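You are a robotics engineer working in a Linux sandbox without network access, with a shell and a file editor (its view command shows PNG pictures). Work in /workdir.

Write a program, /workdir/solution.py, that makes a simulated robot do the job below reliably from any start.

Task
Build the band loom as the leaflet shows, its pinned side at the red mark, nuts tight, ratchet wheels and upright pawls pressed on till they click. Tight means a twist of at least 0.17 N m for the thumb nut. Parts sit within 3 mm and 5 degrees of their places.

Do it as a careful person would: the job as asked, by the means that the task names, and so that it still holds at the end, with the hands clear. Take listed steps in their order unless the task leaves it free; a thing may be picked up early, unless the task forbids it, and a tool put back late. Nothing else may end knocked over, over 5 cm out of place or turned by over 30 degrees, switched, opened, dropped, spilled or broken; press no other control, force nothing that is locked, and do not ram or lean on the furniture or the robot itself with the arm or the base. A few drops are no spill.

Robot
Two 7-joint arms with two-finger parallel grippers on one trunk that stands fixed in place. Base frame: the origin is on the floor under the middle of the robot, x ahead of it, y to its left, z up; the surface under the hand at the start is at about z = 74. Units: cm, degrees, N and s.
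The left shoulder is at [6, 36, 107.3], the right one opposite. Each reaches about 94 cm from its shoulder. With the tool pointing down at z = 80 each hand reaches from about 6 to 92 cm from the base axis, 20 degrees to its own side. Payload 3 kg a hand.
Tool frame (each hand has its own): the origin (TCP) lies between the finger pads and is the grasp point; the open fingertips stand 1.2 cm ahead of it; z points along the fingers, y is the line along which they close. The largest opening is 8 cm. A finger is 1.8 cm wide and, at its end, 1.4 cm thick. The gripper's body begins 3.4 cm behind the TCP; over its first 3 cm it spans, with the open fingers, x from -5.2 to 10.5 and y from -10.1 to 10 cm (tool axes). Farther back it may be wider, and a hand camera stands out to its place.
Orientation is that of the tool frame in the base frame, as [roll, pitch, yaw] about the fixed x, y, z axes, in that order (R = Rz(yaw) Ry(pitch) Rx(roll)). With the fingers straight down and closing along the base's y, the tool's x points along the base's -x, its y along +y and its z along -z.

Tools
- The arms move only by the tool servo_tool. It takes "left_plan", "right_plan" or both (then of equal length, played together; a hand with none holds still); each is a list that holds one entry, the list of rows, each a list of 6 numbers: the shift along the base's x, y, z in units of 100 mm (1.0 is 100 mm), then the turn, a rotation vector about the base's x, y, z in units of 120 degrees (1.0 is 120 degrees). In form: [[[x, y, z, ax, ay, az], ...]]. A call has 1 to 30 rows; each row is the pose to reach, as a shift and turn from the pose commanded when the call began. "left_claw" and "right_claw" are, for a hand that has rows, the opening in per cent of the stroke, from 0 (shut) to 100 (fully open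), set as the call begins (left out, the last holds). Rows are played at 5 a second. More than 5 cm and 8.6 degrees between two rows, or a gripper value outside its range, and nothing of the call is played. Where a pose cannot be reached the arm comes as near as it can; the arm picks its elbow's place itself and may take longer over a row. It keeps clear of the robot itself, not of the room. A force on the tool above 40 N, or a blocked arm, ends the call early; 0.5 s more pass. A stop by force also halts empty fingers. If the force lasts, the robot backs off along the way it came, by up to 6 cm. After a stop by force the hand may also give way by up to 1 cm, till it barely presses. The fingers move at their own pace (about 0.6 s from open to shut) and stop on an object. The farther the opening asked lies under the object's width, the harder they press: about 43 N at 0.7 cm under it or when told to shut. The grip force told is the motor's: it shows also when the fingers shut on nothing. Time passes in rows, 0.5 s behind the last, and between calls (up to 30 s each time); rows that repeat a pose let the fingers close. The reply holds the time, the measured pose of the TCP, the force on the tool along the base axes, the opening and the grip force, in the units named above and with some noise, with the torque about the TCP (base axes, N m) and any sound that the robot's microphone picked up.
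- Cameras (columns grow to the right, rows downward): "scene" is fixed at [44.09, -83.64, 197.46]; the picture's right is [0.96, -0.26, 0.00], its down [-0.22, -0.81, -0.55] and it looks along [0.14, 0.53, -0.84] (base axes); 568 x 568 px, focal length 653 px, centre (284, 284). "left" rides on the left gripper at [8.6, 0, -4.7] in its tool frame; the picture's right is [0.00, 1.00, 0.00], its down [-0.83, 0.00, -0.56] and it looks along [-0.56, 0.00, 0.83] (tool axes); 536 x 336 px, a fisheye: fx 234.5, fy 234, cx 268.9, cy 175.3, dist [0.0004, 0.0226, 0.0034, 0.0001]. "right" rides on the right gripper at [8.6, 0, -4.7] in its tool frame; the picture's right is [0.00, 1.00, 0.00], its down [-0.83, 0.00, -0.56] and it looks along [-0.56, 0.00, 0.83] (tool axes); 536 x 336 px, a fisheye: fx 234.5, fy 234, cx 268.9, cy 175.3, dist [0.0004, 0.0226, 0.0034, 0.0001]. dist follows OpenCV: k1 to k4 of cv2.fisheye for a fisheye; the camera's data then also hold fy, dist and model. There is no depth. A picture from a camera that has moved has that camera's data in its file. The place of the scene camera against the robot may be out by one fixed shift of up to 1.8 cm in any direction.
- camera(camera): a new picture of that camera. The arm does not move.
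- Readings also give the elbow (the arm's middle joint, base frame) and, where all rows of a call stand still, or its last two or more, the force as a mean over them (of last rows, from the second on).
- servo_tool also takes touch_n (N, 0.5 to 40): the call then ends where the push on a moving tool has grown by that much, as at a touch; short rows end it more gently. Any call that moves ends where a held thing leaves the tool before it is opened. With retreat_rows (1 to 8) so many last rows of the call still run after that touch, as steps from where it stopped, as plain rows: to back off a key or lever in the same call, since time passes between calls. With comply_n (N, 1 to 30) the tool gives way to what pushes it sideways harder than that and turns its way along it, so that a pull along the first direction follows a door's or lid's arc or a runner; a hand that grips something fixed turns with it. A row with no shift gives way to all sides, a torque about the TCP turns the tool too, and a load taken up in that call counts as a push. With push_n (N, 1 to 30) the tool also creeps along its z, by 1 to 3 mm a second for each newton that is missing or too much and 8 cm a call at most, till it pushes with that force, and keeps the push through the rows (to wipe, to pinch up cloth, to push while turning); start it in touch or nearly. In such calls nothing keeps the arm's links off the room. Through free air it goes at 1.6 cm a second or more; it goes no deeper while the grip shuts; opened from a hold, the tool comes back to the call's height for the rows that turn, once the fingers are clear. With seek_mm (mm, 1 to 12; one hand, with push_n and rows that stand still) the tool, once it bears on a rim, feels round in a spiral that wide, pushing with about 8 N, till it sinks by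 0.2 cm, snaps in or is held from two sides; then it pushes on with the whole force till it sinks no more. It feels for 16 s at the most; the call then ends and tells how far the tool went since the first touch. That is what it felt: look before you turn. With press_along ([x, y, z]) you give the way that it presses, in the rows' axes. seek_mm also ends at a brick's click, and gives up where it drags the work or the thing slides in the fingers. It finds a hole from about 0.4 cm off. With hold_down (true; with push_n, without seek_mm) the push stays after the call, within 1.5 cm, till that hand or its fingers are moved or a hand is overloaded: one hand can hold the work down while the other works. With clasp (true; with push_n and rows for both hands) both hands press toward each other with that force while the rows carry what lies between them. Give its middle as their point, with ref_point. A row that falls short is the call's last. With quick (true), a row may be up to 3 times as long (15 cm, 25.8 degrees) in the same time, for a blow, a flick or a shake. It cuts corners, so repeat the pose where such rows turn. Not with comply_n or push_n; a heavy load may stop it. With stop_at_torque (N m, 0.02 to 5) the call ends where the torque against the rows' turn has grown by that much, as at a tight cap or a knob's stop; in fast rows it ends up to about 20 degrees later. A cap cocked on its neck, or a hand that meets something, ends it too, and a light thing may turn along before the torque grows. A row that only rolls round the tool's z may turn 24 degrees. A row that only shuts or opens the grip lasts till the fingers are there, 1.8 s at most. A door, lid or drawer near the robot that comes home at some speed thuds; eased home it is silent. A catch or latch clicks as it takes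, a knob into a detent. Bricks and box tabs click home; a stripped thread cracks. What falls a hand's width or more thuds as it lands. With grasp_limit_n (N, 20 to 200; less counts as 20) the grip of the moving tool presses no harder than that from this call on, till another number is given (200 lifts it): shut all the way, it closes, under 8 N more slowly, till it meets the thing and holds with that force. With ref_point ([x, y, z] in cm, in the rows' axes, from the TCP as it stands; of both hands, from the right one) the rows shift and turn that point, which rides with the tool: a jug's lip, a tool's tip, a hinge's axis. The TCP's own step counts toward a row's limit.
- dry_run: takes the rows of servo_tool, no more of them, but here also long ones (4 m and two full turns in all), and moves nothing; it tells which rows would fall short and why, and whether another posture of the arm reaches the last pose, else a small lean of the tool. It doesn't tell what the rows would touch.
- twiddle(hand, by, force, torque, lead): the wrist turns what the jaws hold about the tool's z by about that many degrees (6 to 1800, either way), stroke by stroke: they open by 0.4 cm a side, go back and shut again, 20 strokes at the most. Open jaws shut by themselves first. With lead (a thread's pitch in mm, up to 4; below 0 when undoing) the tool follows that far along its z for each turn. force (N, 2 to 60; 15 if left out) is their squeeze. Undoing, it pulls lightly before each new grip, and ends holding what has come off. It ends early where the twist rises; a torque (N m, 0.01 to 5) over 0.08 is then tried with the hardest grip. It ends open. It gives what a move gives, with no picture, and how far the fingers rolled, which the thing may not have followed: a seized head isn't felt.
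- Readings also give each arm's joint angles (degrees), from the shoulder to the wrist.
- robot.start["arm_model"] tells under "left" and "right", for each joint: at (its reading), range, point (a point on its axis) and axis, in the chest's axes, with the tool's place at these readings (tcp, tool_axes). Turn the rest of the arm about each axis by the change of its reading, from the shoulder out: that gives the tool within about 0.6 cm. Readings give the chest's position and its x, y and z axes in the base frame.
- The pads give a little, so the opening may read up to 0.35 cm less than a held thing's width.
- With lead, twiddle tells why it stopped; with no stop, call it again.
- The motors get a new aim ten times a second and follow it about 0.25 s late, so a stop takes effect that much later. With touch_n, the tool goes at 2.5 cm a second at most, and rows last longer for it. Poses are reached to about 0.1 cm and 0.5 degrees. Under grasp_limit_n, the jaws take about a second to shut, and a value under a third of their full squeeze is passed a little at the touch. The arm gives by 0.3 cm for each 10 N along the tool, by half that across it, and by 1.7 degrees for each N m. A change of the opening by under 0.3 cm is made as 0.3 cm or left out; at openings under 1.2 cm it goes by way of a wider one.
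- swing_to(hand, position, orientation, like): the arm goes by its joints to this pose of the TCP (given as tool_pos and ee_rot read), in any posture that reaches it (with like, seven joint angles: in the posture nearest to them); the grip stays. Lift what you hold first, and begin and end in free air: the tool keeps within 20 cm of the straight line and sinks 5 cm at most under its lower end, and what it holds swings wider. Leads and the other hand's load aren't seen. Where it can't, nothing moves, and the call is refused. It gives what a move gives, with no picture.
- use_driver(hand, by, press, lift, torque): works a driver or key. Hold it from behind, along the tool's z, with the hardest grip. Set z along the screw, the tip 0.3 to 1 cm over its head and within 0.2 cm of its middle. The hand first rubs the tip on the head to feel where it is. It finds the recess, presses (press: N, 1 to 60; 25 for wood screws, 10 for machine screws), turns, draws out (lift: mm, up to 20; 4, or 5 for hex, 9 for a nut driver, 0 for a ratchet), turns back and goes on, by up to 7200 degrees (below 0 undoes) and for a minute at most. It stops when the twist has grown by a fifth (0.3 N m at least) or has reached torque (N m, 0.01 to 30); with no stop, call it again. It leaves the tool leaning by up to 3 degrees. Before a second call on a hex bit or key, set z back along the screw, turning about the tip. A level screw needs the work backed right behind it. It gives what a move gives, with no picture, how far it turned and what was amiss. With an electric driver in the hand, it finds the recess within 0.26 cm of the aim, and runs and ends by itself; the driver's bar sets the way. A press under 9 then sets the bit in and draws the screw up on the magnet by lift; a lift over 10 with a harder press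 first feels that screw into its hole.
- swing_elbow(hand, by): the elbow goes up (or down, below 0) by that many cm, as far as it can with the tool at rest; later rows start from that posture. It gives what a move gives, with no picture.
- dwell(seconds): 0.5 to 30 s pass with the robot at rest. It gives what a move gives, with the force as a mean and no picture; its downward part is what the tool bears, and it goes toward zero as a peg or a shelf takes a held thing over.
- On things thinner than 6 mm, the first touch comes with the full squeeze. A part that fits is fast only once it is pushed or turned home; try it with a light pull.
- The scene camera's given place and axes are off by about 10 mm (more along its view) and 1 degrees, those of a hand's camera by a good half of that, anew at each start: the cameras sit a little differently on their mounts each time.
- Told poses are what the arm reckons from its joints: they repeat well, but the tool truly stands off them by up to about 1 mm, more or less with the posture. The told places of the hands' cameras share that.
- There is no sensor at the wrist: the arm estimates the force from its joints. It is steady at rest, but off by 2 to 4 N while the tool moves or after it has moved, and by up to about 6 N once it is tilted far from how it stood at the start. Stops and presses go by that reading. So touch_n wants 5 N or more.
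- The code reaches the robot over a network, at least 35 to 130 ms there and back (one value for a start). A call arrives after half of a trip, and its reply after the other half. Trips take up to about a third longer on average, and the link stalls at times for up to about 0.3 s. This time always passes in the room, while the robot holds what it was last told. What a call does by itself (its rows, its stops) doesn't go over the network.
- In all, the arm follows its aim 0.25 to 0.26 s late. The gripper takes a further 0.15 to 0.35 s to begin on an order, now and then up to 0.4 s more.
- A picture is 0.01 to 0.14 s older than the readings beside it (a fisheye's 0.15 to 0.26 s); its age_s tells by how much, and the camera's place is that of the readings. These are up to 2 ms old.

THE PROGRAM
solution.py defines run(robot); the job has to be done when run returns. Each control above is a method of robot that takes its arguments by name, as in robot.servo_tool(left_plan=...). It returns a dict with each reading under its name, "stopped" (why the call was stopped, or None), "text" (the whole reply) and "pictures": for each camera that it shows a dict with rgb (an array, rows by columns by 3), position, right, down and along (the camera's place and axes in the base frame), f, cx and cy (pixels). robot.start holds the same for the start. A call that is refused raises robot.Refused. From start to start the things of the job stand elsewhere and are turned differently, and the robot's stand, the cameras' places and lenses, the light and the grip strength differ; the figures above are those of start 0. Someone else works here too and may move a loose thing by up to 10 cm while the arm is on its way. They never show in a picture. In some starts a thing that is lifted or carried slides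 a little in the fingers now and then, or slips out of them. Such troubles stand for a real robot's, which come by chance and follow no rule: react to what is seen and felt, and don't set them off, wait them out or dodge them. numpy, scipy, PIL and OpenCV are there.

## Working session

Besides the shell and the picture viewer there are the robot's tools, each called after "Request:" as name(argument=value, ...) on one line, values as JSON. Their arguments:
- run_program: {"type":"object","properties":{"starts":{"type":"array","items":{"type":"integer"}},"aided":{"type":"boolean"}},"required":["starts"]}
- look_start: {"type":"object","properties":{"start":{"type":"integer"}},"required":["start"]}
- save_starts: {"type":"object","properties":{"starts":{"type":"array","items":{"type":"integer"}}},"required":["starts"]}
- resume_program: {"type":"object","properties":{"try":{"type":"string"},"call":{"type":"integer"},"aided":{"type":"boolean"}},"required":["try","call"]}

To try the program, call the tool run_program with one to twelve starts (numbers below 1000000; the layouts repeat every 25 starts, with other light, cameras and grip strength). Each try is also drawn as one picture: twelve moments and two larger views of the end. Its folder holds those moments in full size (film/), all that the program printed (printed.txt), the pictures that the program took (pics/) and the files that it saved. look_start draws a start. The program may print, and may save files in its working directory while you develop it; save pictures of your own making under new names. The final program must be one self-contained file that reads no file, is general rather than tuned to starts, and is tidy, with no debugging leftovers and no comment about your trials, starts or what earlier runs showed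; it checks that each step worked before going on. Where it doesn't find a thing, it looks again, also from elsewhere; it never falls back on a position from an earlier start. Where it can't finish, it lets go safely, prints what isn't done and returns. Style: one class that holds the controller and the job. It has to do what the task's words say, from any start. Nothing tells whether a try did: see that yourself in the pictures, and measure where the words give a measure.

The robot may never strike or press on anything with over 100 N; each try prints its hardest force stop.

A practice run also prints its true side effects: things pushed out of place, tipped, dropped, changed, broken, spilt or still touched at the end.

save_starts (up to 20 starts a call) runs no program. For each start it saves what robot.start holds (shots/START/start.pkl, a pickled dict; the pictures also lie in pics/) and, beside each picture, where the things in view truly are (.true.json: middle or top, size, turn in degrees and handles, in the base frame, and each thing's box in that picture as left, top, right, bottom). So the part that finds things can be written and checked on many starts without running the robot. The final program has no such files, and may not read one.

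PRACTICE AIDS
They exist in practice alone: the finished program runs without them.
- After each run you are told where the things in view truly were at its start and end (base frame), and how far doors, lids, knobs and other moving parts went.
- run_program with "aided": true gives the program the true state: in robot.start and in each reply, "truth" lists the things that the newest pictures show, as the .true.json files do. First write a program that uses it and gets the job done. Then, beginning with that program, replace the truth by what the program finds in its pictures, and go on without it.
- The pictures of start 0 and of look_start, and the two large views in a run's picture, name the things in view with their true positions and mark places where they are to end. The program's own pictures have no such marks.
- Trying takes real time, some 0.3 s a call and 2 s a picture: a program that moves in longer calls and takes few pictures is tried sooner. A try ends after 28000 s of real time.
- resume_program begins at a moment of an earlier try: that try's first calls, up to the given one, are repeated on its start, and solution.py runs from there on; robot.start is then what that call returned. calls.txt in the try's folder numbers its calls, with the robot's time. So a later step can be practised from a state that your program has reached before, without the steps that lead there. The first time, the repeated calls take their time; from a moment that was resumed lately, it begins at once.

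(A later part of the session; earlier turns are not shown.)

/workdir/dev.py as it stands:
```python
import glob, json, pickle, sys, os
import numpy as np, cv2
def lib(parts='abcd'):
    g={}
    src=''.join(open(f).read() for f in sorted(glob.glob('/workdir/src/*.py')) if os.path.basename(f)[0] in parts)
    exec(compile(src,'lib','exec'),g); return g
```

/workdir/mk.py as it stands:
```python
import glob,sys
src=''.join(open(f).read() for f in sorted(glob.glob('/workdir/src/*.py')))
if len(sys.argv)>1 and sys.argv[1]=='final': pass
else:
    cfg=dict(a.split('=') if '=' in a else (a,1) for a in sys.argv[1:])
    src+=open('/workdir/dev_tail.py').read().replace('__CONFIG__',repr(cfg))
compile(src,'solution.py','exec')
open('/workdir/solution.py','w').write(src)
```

```bash
cd /workdir && cat src/h_builder.py | sed -n 420,761p
```

```text
        self.load[hand] = None
        self.set_fingers(self.width(hand) + GAPE + 0.1, hand)
        self.go(hand, self.aim[hand] @ shift(z=-back), 1.5, rest=2)

    def set_down(self, hand, goal):
        """Lowers the held part till it or the fingertips touch the table, and lets go."""
        load = self.load[hand]
        goal = moved(goal, UP * (TABLE - carry(goal, load.part.shape.skin)[:, 2].min()))
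        self.travel(hand, moved(goal, 2 * UP) @ inverse(load.held))
        self.refit_load(hand, [self.look(hand)])
        self.go(hand, moved(goal, 1.5 * UP) @ inverse(load.held))
        self.go(hand, moved(goal, -0.2 * UP) @ inverse(load.held), 0.25, touch_n=6)
        self.let_go(hand)
        load.part.pose, load.part.astray = goal, False

    def drag(self, part):
        """With shut fingers on its top, draws a part away from what leaves no room to take it."""
        plan = plan_drag(part, self.things, self.table)
        if plan is None:
            part.lost = part.rack is None
            raise RuntimeError("the %s is out of reach" % part.kind)
        hand, tool, way = plan
        self.park(OTHER[hand])
        self.travel(hand, moved(tool, 2 * UP), 0.01)
        self.go(hand, moved(tool, -0.6 * UP), 0.25, touch_n=6)
        self.go(hand, moved(self.aim[hand], way), 0.5, push_n=6, press_along=[0, 0, -1])
        self.go(hand, moved(self.aim[hand], 5 * UP), 1.5, **self.claws(OPEN, hand))
        self.find_part(part)

    def fetch(self, parts, goals, hands=HANDS):
        """Takes one of some parts, first of all one that has gone astray, in a grip that serves at one of some goals.
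        Gives the hand and that goal."""
        for _ in range(8):
            near = np.array([self.base.pose[0, 3] + 8, self.base.pose[1, 3] / 2])
            plans = [(plan_carry(part, goals, self.things, free_places(part, self.things, self.table, near), hands), part) for part in parts]
            plan, part = min(plans, key=lambda pair: (pair[0] is None, not pair[1].astray, pair[0] and pair[0].cost))
            if plan is None:
                self.drag(part)
            elif self.pick(part, plan.first or plan):
                if plan.first:
                    self.take_over(part, plan)
                if any(plan.goal is goal for goal in goals):
                    return plan.take.hand, plan.goal
                self.set_down(plan.take.hand, plan.goal)
        raise RuntimeError("no %s could be taken" % parts[0].kind)

    # ------------------------------------------------------------ the building site

    def slide_base(self, path):
        """Draws the base along the first part of a path, with each hand on a stud."""
        leg, grips_ = plan_slide(path, [thing for thing in self.things if thing is not self.base])
        if not leg:
            raise RuntimeError("the base cannot be drawn to the table's edge")
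        for hand in HANDS:
            self.park(hand)
        for hand in HANDS:
            self.travel(hand, self.base.pose @ grips_[hand] @ shift(z=-HOVER), 2.5)
        if not self.refit([self.look(hand) for hand in HANDS], self.base):
            return self.find_again("right", self.base)
        self.play({hand: stretch_of(hand, self.aim[hand], self.base.pose @ grips_[hand], 0.8) for hand in HANDS}, touch_n=9)
        self.set_fingers(0, *HANDS)
        leg = slide_of(self.base.pose, leg[1]) + leg[2:]
        self.play({hand: [pose @ grips_[hand] for pose in leg] for hand in HANDS}, rest=1)
        self.base.pose = min(leg, key=lambda pose: sum(np.abs(gap(pose @ grips_[hand], self.tool(hand))).sum() for hand in HANDS))
        self.set_fingers(2.5, *HANDS)
        self.play({hand: stretch_of(hand, self.aim[hand], self.aim[hand] @ shift(z=-HOVER), 1.5) for hand in HANDS}, rest=2)
        if not self.refit([self.look(hand) for hand in HANDS], self.base):
            self.find_again("right", self.base)

    def prepare_site(self):
        """Brings the base to the table's edge, red mark to the front, where both hands can work all round it."""
        for _ in range(12):
            path = plan_site(self.base, self.things, self.table)
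            if (np.abs(gap(self.base.pose, path[-1])) < (0.6, 2.5, 9, 9, 9, 2)).all():
                return
            loose = [thing for thing in self.things if thing.kind in WIDTH and thing.rack is None]
            in_way = [thing for thing in loose if min(footprint_room(self.base, pose, cloud([thing])) for pose in path) < 2.9]
            if not in_way:
                self.slide_base(path)
                continue
            thing, ghosts = in_way[0], [new_thing("base", pose) for pose in path[::-3]]
            places = free_places(thing, self.things + ghosts, self.table, (68, 70) if thing.kind == "rail" else thing.pose[:2, 3], 4.5)
            self.set_down(*self.fetch([thing], list(islice(places, 10))))
        raise RuntimeError("the base does not come to the table's edge")

    # ------------------------------------------------------------ seating parts

    def hover(self, hand, seat):
        """Brings the held part before its seat."""
        load = self.load[hand]
        goal = self.base.pose @ seat @ shift(z=ENTRY[load.part.kind] + (2.2 if load.part.kind in CLICKING else 1.0)) @ inverse(load.held)
        if np.linalg.norm(gap(self.aim[hand], goal)[:3]) > 3:
            self.travel(hand, goal)

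    def sight(self, hand, seat):
        """Brings the held part before its seat and measures where both are. From there a rail hides its studs,
        so with a rail the loom is measured from high over its middle. Gives the share of the part's edges that were found."""
        load = self.load[hand]
        if load.part.kind == "rail":
            self.travel(hand, within_reach(hand, self.base.pose @ shift(z=20) @ inverse(load.held)))
        else:
            self.hover(hand, seat)
        views = [self.look(hand)]
        share = self.refit_load(hand, views)
        self.refit_loom(views)
        if load.part.kind == "rail":
            self.hover(hand, seat)
            share = self.refit_load(hand, [self.look(hand)])
        return share

    def insert(self, hand, seat):
        """Leads the held part into its seat, feeling round for it if need be. A part that clicks stops a little short.
        A rail that misses a stud tilts in the fingers, so it is looked at."""
        load = self.load[hand]
        part, entry = load.part, ENTRY[load.part.kind]

        def home():
            return (inverse(self.base.pose @ seat) @ part.pose)[2, 3] < (0.5 if part.kind in CLICKING else max(0.3, entry / 10))

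        def level():
            self.refit_load(hand, [self.look(hand)])
            ends = carry(inverse(self.base.pose @ seat) @ part.pose, [(u, 0, 0) for u, _ in STUDS])
            return (np.abs(ends[:, 1:]) < 0.8).all()

        for spiral in (3, 4, 6) * (2 if part.kind == "heddle" else 1):
            share = self.sight(hand, seat)
            goal = self.base.pose @ seat
            way, others = -goal[:3, 2], cloud([thing for thing in self.things if thing is not part])
            grip = Record(width=load.width, gape=TIGHT_GAPE)
            if load.slid and (part.kind == "rail" or share < 0.45
                              or hold_cost(hand, part, goal, inverse(load.held), others, grip, True) == np.inf):
                raise RuntimeError("the %s has slid in the fingers" % part.kind)
            self.line_up(hand, goal @ shift(z=entry + 0.6) @ inverse(load.held), way, carry(load.held, part.shape.skin * (1, 1, 0)), 0.05)
            start, self.clicked, load.pushed = self.aim[hand], False, True
            self.go(hand, moved(start, way * (entry + 0.75)), 0.25, touch_n=7)
            if not home():
                self.play({hand: [self.aim[hand]] * 3}, seek_mm=spiral, push_n=8 + 4 * (part.kind in CLICKING), press_along=way.tolist())
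            if home() and (part.kind != "rail" or level()) or self.clicked and part.kind in CLICKING:
                return
            self.go(hand, moved(start, -0.5 * way), 0.5, rest=2)
        raise RuntimeError("the %s did not go home" % part.kind)

    def loose(self, kind):
        return [thing for thing in self.things if thing.kind == kind and thing.rack is not self.base]

    def leave_seated(self, hand, seat, back=HOVER):
        """Lets go of a part that is in its seat, and gives the part."""
        part = self.load[hand].part
        part.rack, part.pose, part.astray = self.base, self.base.pose @ seat, False
        self.let_go(hand, back)
        return part

    def sits(self, views, part):
        """Whether a seated part is seen in its seat."""
        seat = inverse(self.base.pose) @ part.pose
        self.refit_loom(views)
        found = fit(views, self.things, [[part]], (0.15, 0.15, 0.15, 2, 2, 3), (0.1, 0.1, 0.1, 0.5, 0.5, 2))[0]
        off, part.pose = gap(np.eye(4), inverse(self.base.pose @ seat) @ part.pose), self.base.pose @ seat
        coloured = colour_share(views, self.things, part)[0] > (0.65 if part.kind == "pawl" else 0.25)
        return coloured and found.share > 0.4 and (np.abs(off[:5]) < (0.6, 0.6, 0.6, 5, 5)).all()

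    def confirm(self, hand, part):
        """Looks again from two sides at a part that was not seen in its seat. If it isn't there, it is lost."""
        self.park(OTHER[hand])
        if not any(self.sits([self.view_of(hand, part.pose[:3, 3], side, 94)], part) for side in (0, 90)):
            part.rack, part.lost = None, True
            raise RuntimeError("the %s is not in its seat" % part.kind)

    def set_in(self, kind, seat):
        hand, _ = self.fetch(self.loose(kind), [self.base.pose @ seat])
        self.insert(hand, seat)
        part = self.leave_seated(hand, seat)
        if not self.sits([self.look(hand)], part):
            self.confirm(hand, part)

    # ------------------------------------------------------------ nuts

    def take_nut(self, seat):
        """Shuts the nearer hand on the nut that is on a stud. Gives the hand and the nut."""
        centre = (self.base.pose @ seat)[:3, 3]
        nut = min((thing for thing in self.things if thing.kind == "nut"), key=lambda thing: np.linalg.norm(thing.pose[:3, 3] - centre))
        hand = nearer_hand(centre)
        self.park(OTHER[hand])
        hold = inverse(nut.pose) @ over_nut(hand, nut, SPIN_RANGE[hand][1] - 20)
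        if not self.grasp(nut, Record(hand=hand, hold=hold, width=WIDTH["nut"])):
            raise RuntimeError("a nut could not be taken to turn it")
        return hand, nut

    def nut_height(self, nut):
        return (inverse(self.base.pose) @ nut.pose)[2, 3] - RAIL_TOP

    def roll_over(self, hand, nut, spin, **options):
        """Rolls the hand over a nut till its last joint stands at an angle."""
        first = arm_of(hand, self.aim[hand]).spin
        rolls = np.linspace(first, spin, int(abs(spin - first) / 23) + 2)
        return self.play({hand: [over_nut(hand, nut, roll) for roll in rolls]}, **options)

    def wind_back(self, hand, nut, spin):
        """Opens the fingers and rolls them round a nut."""
        self.set_fingers(WIDTH["nut"] + GAPE, hand)
        if not self.roll_over(hand, nut, spin, rest=1):
            raise RuntimeError("the hand cannot turn round a nut")

    def turn_nut(self, hand, nut, angle):
        """Turns a nut clockwise in one stroke. Tells whether no twist stopped that."""
        high = SPIN_RANGE[hand][1] - 20
        if arm_of(hand, self.aim[hand]).spin < high - 10:
            self.wind_back(hand, nut, high)
        if self.width(hand) > WIDTH["nut"] + 0.3:
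            self.set_fingers(0, hand)
        if abs(self.width(hand) - WIDTH["nut"]) > 0.3:
            raise RuntimeError("the fingers missed a nut")
        free = self.roll_over(hand, nut, high - angle, stop_at_torque=0.3)
        nut.pose = nut.pose @ shift(z=-min(self.nut_height(nut), PITCH * (high - arm_of(hand, self.tool(hand)).spin) / 360))
        return free

    def run_down(self, kind, seat):
        """Runs a nut nearly down. Tightened alone, it would lever up the rail's other end."""
        hand, nut = self.take_nut(seat)
        for _ in range(16):
            angle = (self.nut_height(nut) - SNUG_NUT) / PITCH * 360
            if angle < 60:
                return self.let_go(hand)
            self.turn_nut(hand, nut, min(angle, STROKE))
        raise RuntimeError("a nut does not run down")

    def tighten(self, kind, seat):
        """Turns a nut on till the wrist, turning slowly, feels the twist asked for."""
        hand, nut = self.take_nut(seat)
        for twist in TWISTS:
            if self.nut_height(nut) < 0.01:
                self.wind_back(hand, nut, np.mean(SPIN_RANGE[hand]))
                self.note(self.robot.twiddle(hand=hand, by=45, force=50, torque=twist))
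                self.aim[hand] = self.tool(hand)
                if "torque asked" in (self.readings["stopped"] or ""):
                    return self.let_go(hand)
            if not (self.turn_nut(hand, nut, STROKE) and self.turn_nut(hand, nut, STROKE)):
                nut.pose = nut.pose @ shift(z=-self.nut_height(nut))
        raise RuntimeError("a nut does not come tight")

    # ------------------------------------------------------------ wheels and pawls

    def push(self, hand, seat):
        """Pushes the held part toward its seat, each time harder, till a click is heard. A pawl's two faces look alike,
        but it clicks only one way round: one that goes home in silence counts as turned over."""
        load, start, way = self.load[hand], self.aim[hand], -(self.base.pose @ seat)[:3, 2]
        for depth in PUSHES:
            if self.clicked or not self.play({hand: [moved(start, way * depth * share) for share in (0.4, 0.8, 1, 1, 1, 1, 0.5, 0.1)]}):
                break
        if not self.clicked:
            self.refit_load(hand, [self.look(hand)])
            if load.part.kind == "pawl" and (inverse(self.base.pose @ seat) @ load.part.pose)[2, 3] < 0.3:
                load.held = load.held @ shift(z=load.part.shape.high[2]) @ turn(x=180)
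            raise RuntimeError("the %s has not clicked" % load.part.kind)

    def press_on(self, kind, seat):
        """One hand presses a part on from the front, while the other holds the loom by the rail behind it."""
        rail = max((thing for thing in self.things if thing.kind == "rail"), key=lambda thing: thing.pose[0, 3])
        backing = plan_backing(rail, self.base.pose @ seat, self.things)
        hand, _ = self.fetch(self.loose(kind), [self.base.pose @ seat], [OTHER[holder] for holder in backing])
        holder = OTHER[hand]
        self.travel(hand, DOWN[hand])
        self.swing(hand, AHEAD[hand], AHEAD_POSTURE)
        self.hover(hand, seat)
        if not self.grasp(rail, backing[holder]):
            raise RuntimeError("the loom could not be held")
        self.insert(hand, seat)
        self.push(hand, seat)
        part = self.leave_seated(hand, seat, 3.0)
        self.let_go(holder)
        sits = self.sits([self.look(side) for side in HANDS], part)
        self.clear_hands()
        if not sits:
            self.confirm(hand, part)

    # ------------------------------------------------------------ the whole job

    def put_away(self, hand):
        """Leaves the held part on a free place of the table. Where it may not stand firm, it counts as lost."""
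        part, hold = self.load[hand].part, inverse(self.load[hand].held)
        places = list(islice(free_places(part, self.things, self.table, self.base.pose[:2, 3] + (10, 0), 3.5), 200))
        rest = plan_rest(hand, part, hold, self.width(hand), self.things, places)
        self.set_down(hand, rest)
        part.lost = part.kind == "heddle" or abs(rest[2, 2]) < 0.999

    def clear_hands(self):
        """Empties the hands and takes them out of the way, from wherever they are."""
        for hand in sorted(HANDS, key=lambda side: not points_ahead(self.aim[side])):
            if points_ahead(self.aim[hand]):
                self.go(hand, self.aim[hand] @ shift(z=-2.5), 0.5)
            elif not self.load[hand] and self.aim[hand][2, 3] < 95:
                self.let_go(hand)
                self.go(hand, within_reach(hand, moved(self.aim[hand], max(0.0, 96 - self.aim[hand][2, 3]) * UP)))
        for hand in sorted(HANDS, key=lambda side: (points_ahead(self.aim[side]), bool(self.load[side]))):
            if points_ahead(self.aim[hand]):
                self.travel(hand, AHEAD[hand])
                self.swing(hand, DOWN[hand], DOWN_POSTURE)
            if self.load[hand]:
                self.put_away(hand)
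            self.park(hand)

    def recover(self):
        """After a mishap: clears the hands, looks for what is lost and looks at the loom."""
        self.clear_hands()
        for part in self.things:
            if part.lost:
                self.find_part(part)
        self.find_again("right", self.base, moved_away=False)

    def succeeds(self, action, *arguments):
        try:
            action(*arguments)
        except (RuntimeError, self.robot.Refused) as mishap:
            print("Mishap: %s." % mishap)
            return False
        return True

    def attempt(self, *task):
        """Does one task, trying again after mishaps. Tells whether it is done."""
        return self.succeeds(*task) or any(self.succeeds(self.recover) and self.succeeds(*task) for _ in range(5))

    def assemble(self, action, kind, seat):
        """Does one of the leaflet's steps. If an earlier attempt has left a part in the seat, that is only checked."""
        work = {"set in": self.set_in, "run down": self.run_down, "tighten": self.tighten, "press on": self.press_on}[action]
        seated = [thing for thing in self.group(self.base) if thing.kind == kind and np.allclose(thing.pose, self.base.pose @ seat, atol=0.01)]
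        if seated and action in ("set in", "press on"):
            self.confirm(nearer_hand(seated[0].pose[:3, 3]), seated[0])
        else:
            work(kind, seat)

    def build(self):
        left = list(STEPS)
        if self.succeeds(self.survey) and self.attempt(self.prepare_site):
            while left and self.attempt(self.assemble, *left[0]):
                left.pop(0)
        if not self.succeeds(self.clear_hands):
            self.succeeds(self.clear_hands)
        print("Not done: %s." % ", ".join("%s %s" % step[:2] for step in left) if left else "The loom is built.")


def run(robot):
    LoomBuilder(robot).build()
```

```bash
cd /workdir && cat dev_tail.py && cat fake.py | head -80
```

```text
# ======== development harness
import pickle, time, os, traceback
DEV = Record(calls=0, t0=time.process_time(), n=0, saved=-1, quiet=False)
CONFIG = __CONFIG__
say = print
LOG = open('log.txt', 'w', buffering=1)


def print(*a):
    say(*a, file=LOG)
    if str(a[0]).startswith(('Mishap', 'Not done', 'The loom')):
        say('#%d' % DEV.calls, a[0][:110])
        if a[0].startswith('Mishap') and CONFIG.get('strict') and 'slipped' not in a[0]:
            raise SystemExit


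class Counting:
    def __init__(self, robot):
        self._r, self.start, self.Refused = robot, robot.start, robot.Refused

    def __getattr__(self, name):
        def call(**k):
            DEV.calls += 1
            r = getattr(self._r, name)(**k)
            opts = {a: b for a, b in k.items() if not a.endswith('_plan')}
            if name not in ('camera', 'dwell') and (CONFIG.get('verbose') and opts or r.get('stopped') or name != 'servo_tool'):
                hs = [h for h in HANDS if h + '_plan' in k or k.get('hand') == h]
                print('   #%d %s %s stop=%s %s' % (DEV.calls, name, opts, (r.get('stopped') or '-')[:CONFIG.get('text') and 400 or 70], ' '.join(
                    '%s p%s F%s w%.2f' % (h[0], r.get(h + '_tool_pos'), r.get(h + '_force'), r.get(h + '_width', 0)) for h in hs)))
            if name not in ('camera', 'dwell'):
                extra = [l for l in r.get('text', '').split('\n') if l.strip() and not l.strip().startswith(('left', 'right', 't:', 'chest'))]
                if extra and (CONFIG.get('text') or name != 'servo_tool' or 'push_n' in k or any(w in ' '.join(extra).lower() for w in ('sound', 'click', 'snap', 'heard', 'thud', 'short', 'crack'))):
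                    print('   #%d TEXT %s' % (DEV.calls, ' | '.join(extra)[:500]))
            return r
        return call


def rnd(a, n=2):
    return np.round(np.asarray(a, float), n).tolist()


def draw(view, things, which, name):
    im = cv2.resize(np.ascontiguousarray(view.rgb[:, :, ::-1]), None, fx=2, fy=2, interpolation=cv2.INTER_CUBIC)
    for w in which:
        t = trace(view, things, w, w.pose)
        if t is not None:
            f, c = nearest_edge(t.change, np.zeros(len(t.weight)), 2.0)
            for p, ff, cc in zip(t.pixels, f, c):
                cv2.circle(im, tuple(np.rint(((p + .5) * 2 - .5) * 16).astype(int)), 10, (0, 255, 0) if abs(ff) < .8 and cc > .3 else (255, 0, 255), -1, cv2.LINE_AA, 4)
    cv2.imwrite(name, im)


_fit, _colour_share, _best_fit, _fit_fallen = fit, colour_share, best_fit, fit_fallen


def name_of(g):
    return getattr(g[0], 'kind', None) or '(%s)' % g[1].kind


def slim(views):
    return [Record(**{k: x for k, x in v.__dict__.items() if k not in ('image', 'shades', 'tints')},
                   shades=[Record(pose=s.pose, shape=s.shape) for s in v.shades]) for v in views]


def fit(views, things, groups, spread, rough=None, mounts=()):
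    before = [g[0].pose.copy() for g in groups]
    if len(views) < 5 and CONFIG.get('save') and DEV.saved != DEV.calls:
        DEV.saved = DEV.calls
        pickle.dump((slim(views), things, groups, spread, rough), open('fit_%03d_%d.pkl' % (DEV.calls, DEV.n), 'wb'))
    out = _fit(views, things, groups, spread, rough, mounts)
    if len(views) < 5 and not DEV.quiet:
        for g, b, o in zip(groups, before, out):
            print('   #%d fit%d %s share %.2f n%.0f step %s' % (DEV.calls, DEV.n, name_of(g), o.share, o.support, rnd(gap(np.eye(4), inverse(b) @ g[0].pose))))
        if CONFIG.get('save'):
            for i, v in enumerate(views):
                draw(v, things, [t for g in groups for t in g if t.shape is not NO_SHAPE], 'fit_%03d_%d_%d.jpg' % (DEV.calls, DEV.n, i))
        DEV.n += 1
    return out


def best_fit(views, things, group, starts, spread, rough):
    DEV.quiet, before = True, group[0].pose.copy()
    o = _best_fit(views, things, group, starts, spread, rough)
    DEV.quiet, g = False, group
    print('   #%d best%d of %d %s share %.2f n%.0f step %s' % (DEV.calls, DEV.n, len(starts), name_of(g), o.share, o.support, rnd(gap(np.eye(4), inverse(before) @ g[0].pose))))
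    if CONFIG.get('save') and len(views) < 5:
        for i, v in enumerate(views):
            draw(v, things, [t for t in g if t.shape is not NO_SHAPE], 'fit_%03d_%d_%d.jpg' % (DEV.calls, DEV.n, i))
    DEV.n += 1
    return o


def pose_text(pose):
    return '%s rpy %s' % (rnd(pose[:3, 3]), rnd(Rotation.from_matrix(pose[:3, :3]).as_euler('xyz', degrees=True), 1))


def fit_fallen(views, things, part):
    pickle.dump((slim(views), things, part), open('fallen_%03d.pkl' % DEV.calls, 'wb'))
    DEV.quiet, before = True, part.pose.copy()
    share = _fit_fallen(views, things, part)
    DEV.quiet = False
    print('   #%d fallen %s share %.2f from %s to %s' % (DEV.calls, part.kind, share, pose_text(before), pose_text(part.pose)))
    for i, v in enumerate(views[-3:]):
        draw(v, things, [part], 'fallen_%03d_%d.jpg' % (DEV.calls, i))
    return share


def colour_share(views, things, thing):
    out = _colour_share(views, things, thing)
    if not DEV.quiet:
        print('   #%d colour %s %.2f n%d' % (DEV.calls, thing.kind, *out))
    return out


class Dev(LoomBuilder):
    def save(self, tag):
        state = {k: v for k, v in self.__dict__.items() if k != 'robot'}
        state['readings'] = {k: v for k, v in self.readings.items() if k != 'pictures'}
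        pickle.dump((state, DEV.calls), open('ck_%s.pkl' % tag, 'wb'))
        print('== %s: call %d t=%.0f cpu=%.0f' % (tag, DEV.calls, self.readings['t'], time.process_time() - DEV.t0))
        if CONFIG.get('until') == tag:
            raise SystemExit

    def survey(self):
        if not self.things:
            super().survey()

    def prepare_site(self):
        if not hasattr(self, 'sited'):
            self.save('site')
            super().prepare_site()
            self.sited = 0

    def assemble(self, action, kind, seat):
        k = [i for i, s in enumerate(STEPS) if s[2] is seat][0]
        if k >= self.sited:
            self.save('%02d' % k)
            print('   step', action, kind)
            super().assemble(action, kind, seat)
            self.sited = k + 1

    def find_again(self, hand, thing, **k):
        old = thing.pose.copy()
        print('   FIND AGAIN', thing.kind)
        super().find_again(hand, thing, **k)
        print('   found %s moved %s' % (thing.kind, rnd(gap(old, thing.pose), 1)))

    def find_part(self, part):
        print('   FIND PART', part.kind, pose_text(part.pose))
        super().find_part(part)

    def take_over(self, part, plan):
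        print('   TAKE OVER', part.kind, pose_text(plan.first.goal))
        super().take_over(part, plan)

    def drag(self, part):
        print('   DRAG', part.kind)
        super().drag(part)

    def recover(self):
        self.save('rec%d' % DEV.calls)
        super().recover()

    def lose(self, hand):
        load = self.load[hand]
        print('   LOST %s at %s from %s' % (load.part.kind, rnd(load.part.pose[:3, 3], 1), rnd(load.origin[:3, 3], 1)))
        super().lose(hand)

    def sits(self, views, part):
        ok = super().sits(views, part)
        print('   #%d sits %s %s' % (DEV.calls, part.kind, ok))
        return ok

    def refit_load(self, hand, views):
        old = self.load[hand].held
        DEV.quiet = True
        share = super().refit_load(hand, views)
        DEV.quiet = False
        step = gap(np.eye(4), self.load[hand].held @ inverse(old))
        print('   #%d held %s %s%s' % (DEV.calls, self.load[hand].part.kind, rnd(step), ' SLID' * bool(self.load[hand].slid) + ' share %.2f' % share))
        return share

    def pick(self, part, plan):
        t = part.pose @ plan.take.hold
        print('   pick %s %s at %s z%s w%.1f cost %.1f -> %s' % (part.kind, plan.take.hand, rnd(t[:3, 3], 1), rnd(t[:3, 2]), plan.take.width, plan.take.cost, rnd(plan.goal[:3, 3], 1)))
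        return super().pick(part, plan)

    def close_on(self, part, take):
        ok = super().close_on(part, take)
        print('   #%d closed %s w%.2f grip %.0f off %s q%s' % (DEV.calls, ok, self.width(take.hand), self.readings[take.hand + '_grasp_force'], rnd(gap(part.pose @ take.hold, self.tool(take.hand))[:3]), [int(q) for q in self.readings[take.hand + '_joint angles']]))
        return ok

    def leave_seated(self, hand, seat, *a):
        p = self.load[hand].part
        print('   seated %s off %s' % (p.kind, rnd(gap(np.eye(4), inverse(self.base.pose @ seat) @ p.pose))))
        return super().leave_seated(hand, seat, *a)

    def line_up(self, hand, goal, *a):
        n = DEV.calls
        super().line_up(hand, goal, *a)
        print('   #%d lined up in %d: miss %s aim %s' % (DEV.calls, DEV.calls - n, rnd(gap(self.tool(hand), goal)), rnd(gap(goal, self.aim[hand])[:3])))


def run(robot):
    robot = Counting(robot)
    if CONFIG.get('from'):
        b = Dev.__new__(Dev)
        state, DEV.calls = pickle.load(open('/workdir/runs/' + CONFIG['from'], 'rb'))
        b.__dict__.update(state)
        b.robot = robot
        if 'sited' in CONFIG:
            b.sited = int(CONFIG['sited'])
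        if not hasattr(b.table, 'outline'):
            b.table = Record(outline=b.table, clutter=np.zeros((0, 2)))
        for t in b.things:
            t.shape = SHAPES[t.kind]
            t.lost, t.astray = getattr(t, 'lost', False), getattr(t, 'astray', False)
            t.misses = getattr(t, 'misses', [])
        for ld in b.load.values():
            if ld:
                ld.pushed = getattr(ld, 'pushed', False)
        b.clicked = False
    else:
        b = Dev(robot)
    try:
        if CONFIG.get('script'):
            exec(open('/workdir/' + CONFIG['script']).read(), globals() | {'b': b})
        else:
            b.build()
        b.save('end')
    except SystemExit:
        pass
    except Exception:
        print('FAILED')
        traceback.print_exc(limit=-6, file=LOG)
        say('FAILED', getattr(b, 'sited', None), traceback.format_exc().strip().split('\n')[-1][:200])
        b.save('fail')
"""Offline check of the planning: a builder whose arms follow at once and whose eyes agree."""
import dev,pickle,sys,time,traceback,re
G=dev.lib('abcdefgh'); globals().update(G)
SC=pickle.load(open('scenes25.pkl','rb'))
G['fit']=lambda *a,**k:[Record(share=1)]
class Refused(Exception): pass
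class Fake(LoomBuilder):
    Refused=Refused
    def __init__(self,sc):
        self.robot=self; self.aim={'left':pointing_down((72,44,105),-180,-18),'right':pointing_down((72,-18,105),180,-18)}
        self.load=dict.fromkeys(HANDS); self.w=dict.fromkeys(HANDS,8.0); self.txt=''; self.target=0.6; self.clicked=False
        self.things=[]; rack=None; self.reply()
        for k,p in sc['things']:
            t=new_thing(k,p.copy(),rack if k in('pinned','plain','heddle','board','warp','cloth','roller') else None); self.things.append(t)
            if k in RACKED: rack=t
        self.base,self.table=self.things[0],Record(outline=sc['hull'],clutter=sc['clutter'])
    def reply(self,stopped=None):
        self.note({'stopped':stopped,'text':'heard: snap','left_joint angles':[0]*7,'right_joint angles':[0]*7}); return self.readings
    def tool(self,h): return self.aim[h]
    def width(self,h): return self.w[h]
    def survey(self): pass
    def raise_elbow(self,h,s=0): pass
    def look(self,h): return None
    def refit(self,v,t): self.target=WIDTH.get(t.kind,0.6); return True
    def close_on(self,part,take): self.target=take.width; return super().close_on(part,take)
    def refit_load(self,h,v): pass
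    def sits(self,*a): return True
    def refit_loom(self,*a): pass
    def find_part(self,part): part.lost=False; part.astray=True; part.rack=None
    def twiddle(self,**k): return self.reply('torque asked')
    def swing(self,h,goal,posture): self.aim[h]=goal; self.reply()
    def play(self,paths,rest=0,**o):
        for h,path in paths.items():
            last=self.aim[h]
            for p in path:
                g=gap(last,p); roll=np.linalg.norm(np.cross(g[3:],p[:3,2]))<0.5
                if np.linalg.norm(g[:3])>5 or np.linalg.norm(g[3:])>(24 if roll else 8.6): self.txt+=' BIGSTEP'
                if p[2,2]<-.5 and arm_of(h,p).length>STRETCH+.6: self.txt+=' FAR'
                if not points_ahead(p) and not points_ahead(last) and abs(arm_of(h,p).spin-arm_of(h,last).spin)>90: self.txt+=' WRAP'
                if len(paths)==1:
                    r=room(hand_shape(round(self.w[h],1)),p,self.hand_points(OTHER[h]))
                    if r<0.1: self.txt+=' HANDS'
                last=p
            self.aim[h]=path[-1]
            if h+'_claw' in o: self.w[h]=o[h+'_claw']/12.5 or self.target
        self.reply(); return True
    def pick(self,part,plan):
        z=(part.pose@plan.take.hold)[:3,2]
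        self.txt+=' %s:%s%.0f'%(part.kind[:3],plan.take.hand[0].upper(),np.degrees(np.arccos(min(1,-z[2]))))
        return super().pick(part,plan)
    def take_over(self,part,plan): self.txt+='=PASS'; super().take_over(part,plan)
    def drag(self,part):
        plan=plan_drag(part,self.things,self.table); self.txt+=' DRAG'; super().drag(part); part.pose=moved(part.pose,plan[2])
    def set_down(self,h,g): self.txt+='>(%.0f,%.0f)'%tuple(g[:2,3]); super().set_down(h,g)
    def slide_base(self,path):
        super().slide_base(path); self.txt+=' slide(%.0f,%.0f,%.0f)'%(*self.base.pose[:2,3],heading(self.base.pose))
def tidy(t): return re.sub(r'( (FAR|HANDS|WRAP|BIGSTEP))\1+',r'\1+',t)
if __name__=='__main__':
  for s in [int(a) for a in sys.argv[1:]] or sorted(SC):
    b=Fake(SC[s]); t0=time.time()
    try:
        b.prepare_site()
        for st in STEPS: b.assemble(*st)
    except Exception as e:
        b.txt+=' FAIL '+repr(e)
        if not isinstance(e,RuntimeError): traceback.print_exc(limit=-3)
    print(s,'%.0fs'%(time.time()-t0),tidy(b.txt),flush=True)
```

```bash
cd /workdir && (timeout 300 python3 fake.py 2 > v/fk1.txt 2>&1 & timeout 300 python3 fake.py 23 > v/fk2.txt 2>&1; wait); cut -c1-700 v/fk1.txt v/fk2.txt; python3 mk.py && grep -n "^CONFIG" solution.py
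```

```text
2 69s  rai:L0>(72,60) rai:L0>(75,54) nut:R0>(60,-54) nut:R0>(66,-60) slide(60,-13,-90) slide(60,-8,-90) pin:L0 pla:L0 boa:L33>(78,-6) boa:R0 boa:L33>(78,-6) boa:R0 hed:L0 rol:R0 rol:R0 war:R0 clo:R0 rai:L0 rai:L0 nut:R0 nut:R0 nut:R0 nut:R0 whe:R18 whe:R33>(72,-6) whe:R10 paw:L0 paw:L0
23 215s  rai:L0>(78,69) rai:L0>(78,60) slide(65,4,-90) pin:L0 pla:L0 boa:L33>(81,18) boa:L0 boa:L33>(81,15) boa:L0 hed:L0 rol:R30=PASS>(81,12) rol:L0 rol:R0 war:R14=PASS>(84,9) war:L12 clo:R0 rai:L0 rai:L0 nut:L10>(78,15) nut:L0 nut:R0 nut:R0 nut:R0 whe:R10 whe:R18 paw:L0 paw:L0>(81,12) paw:L0
2093:CONFIG = {}
```

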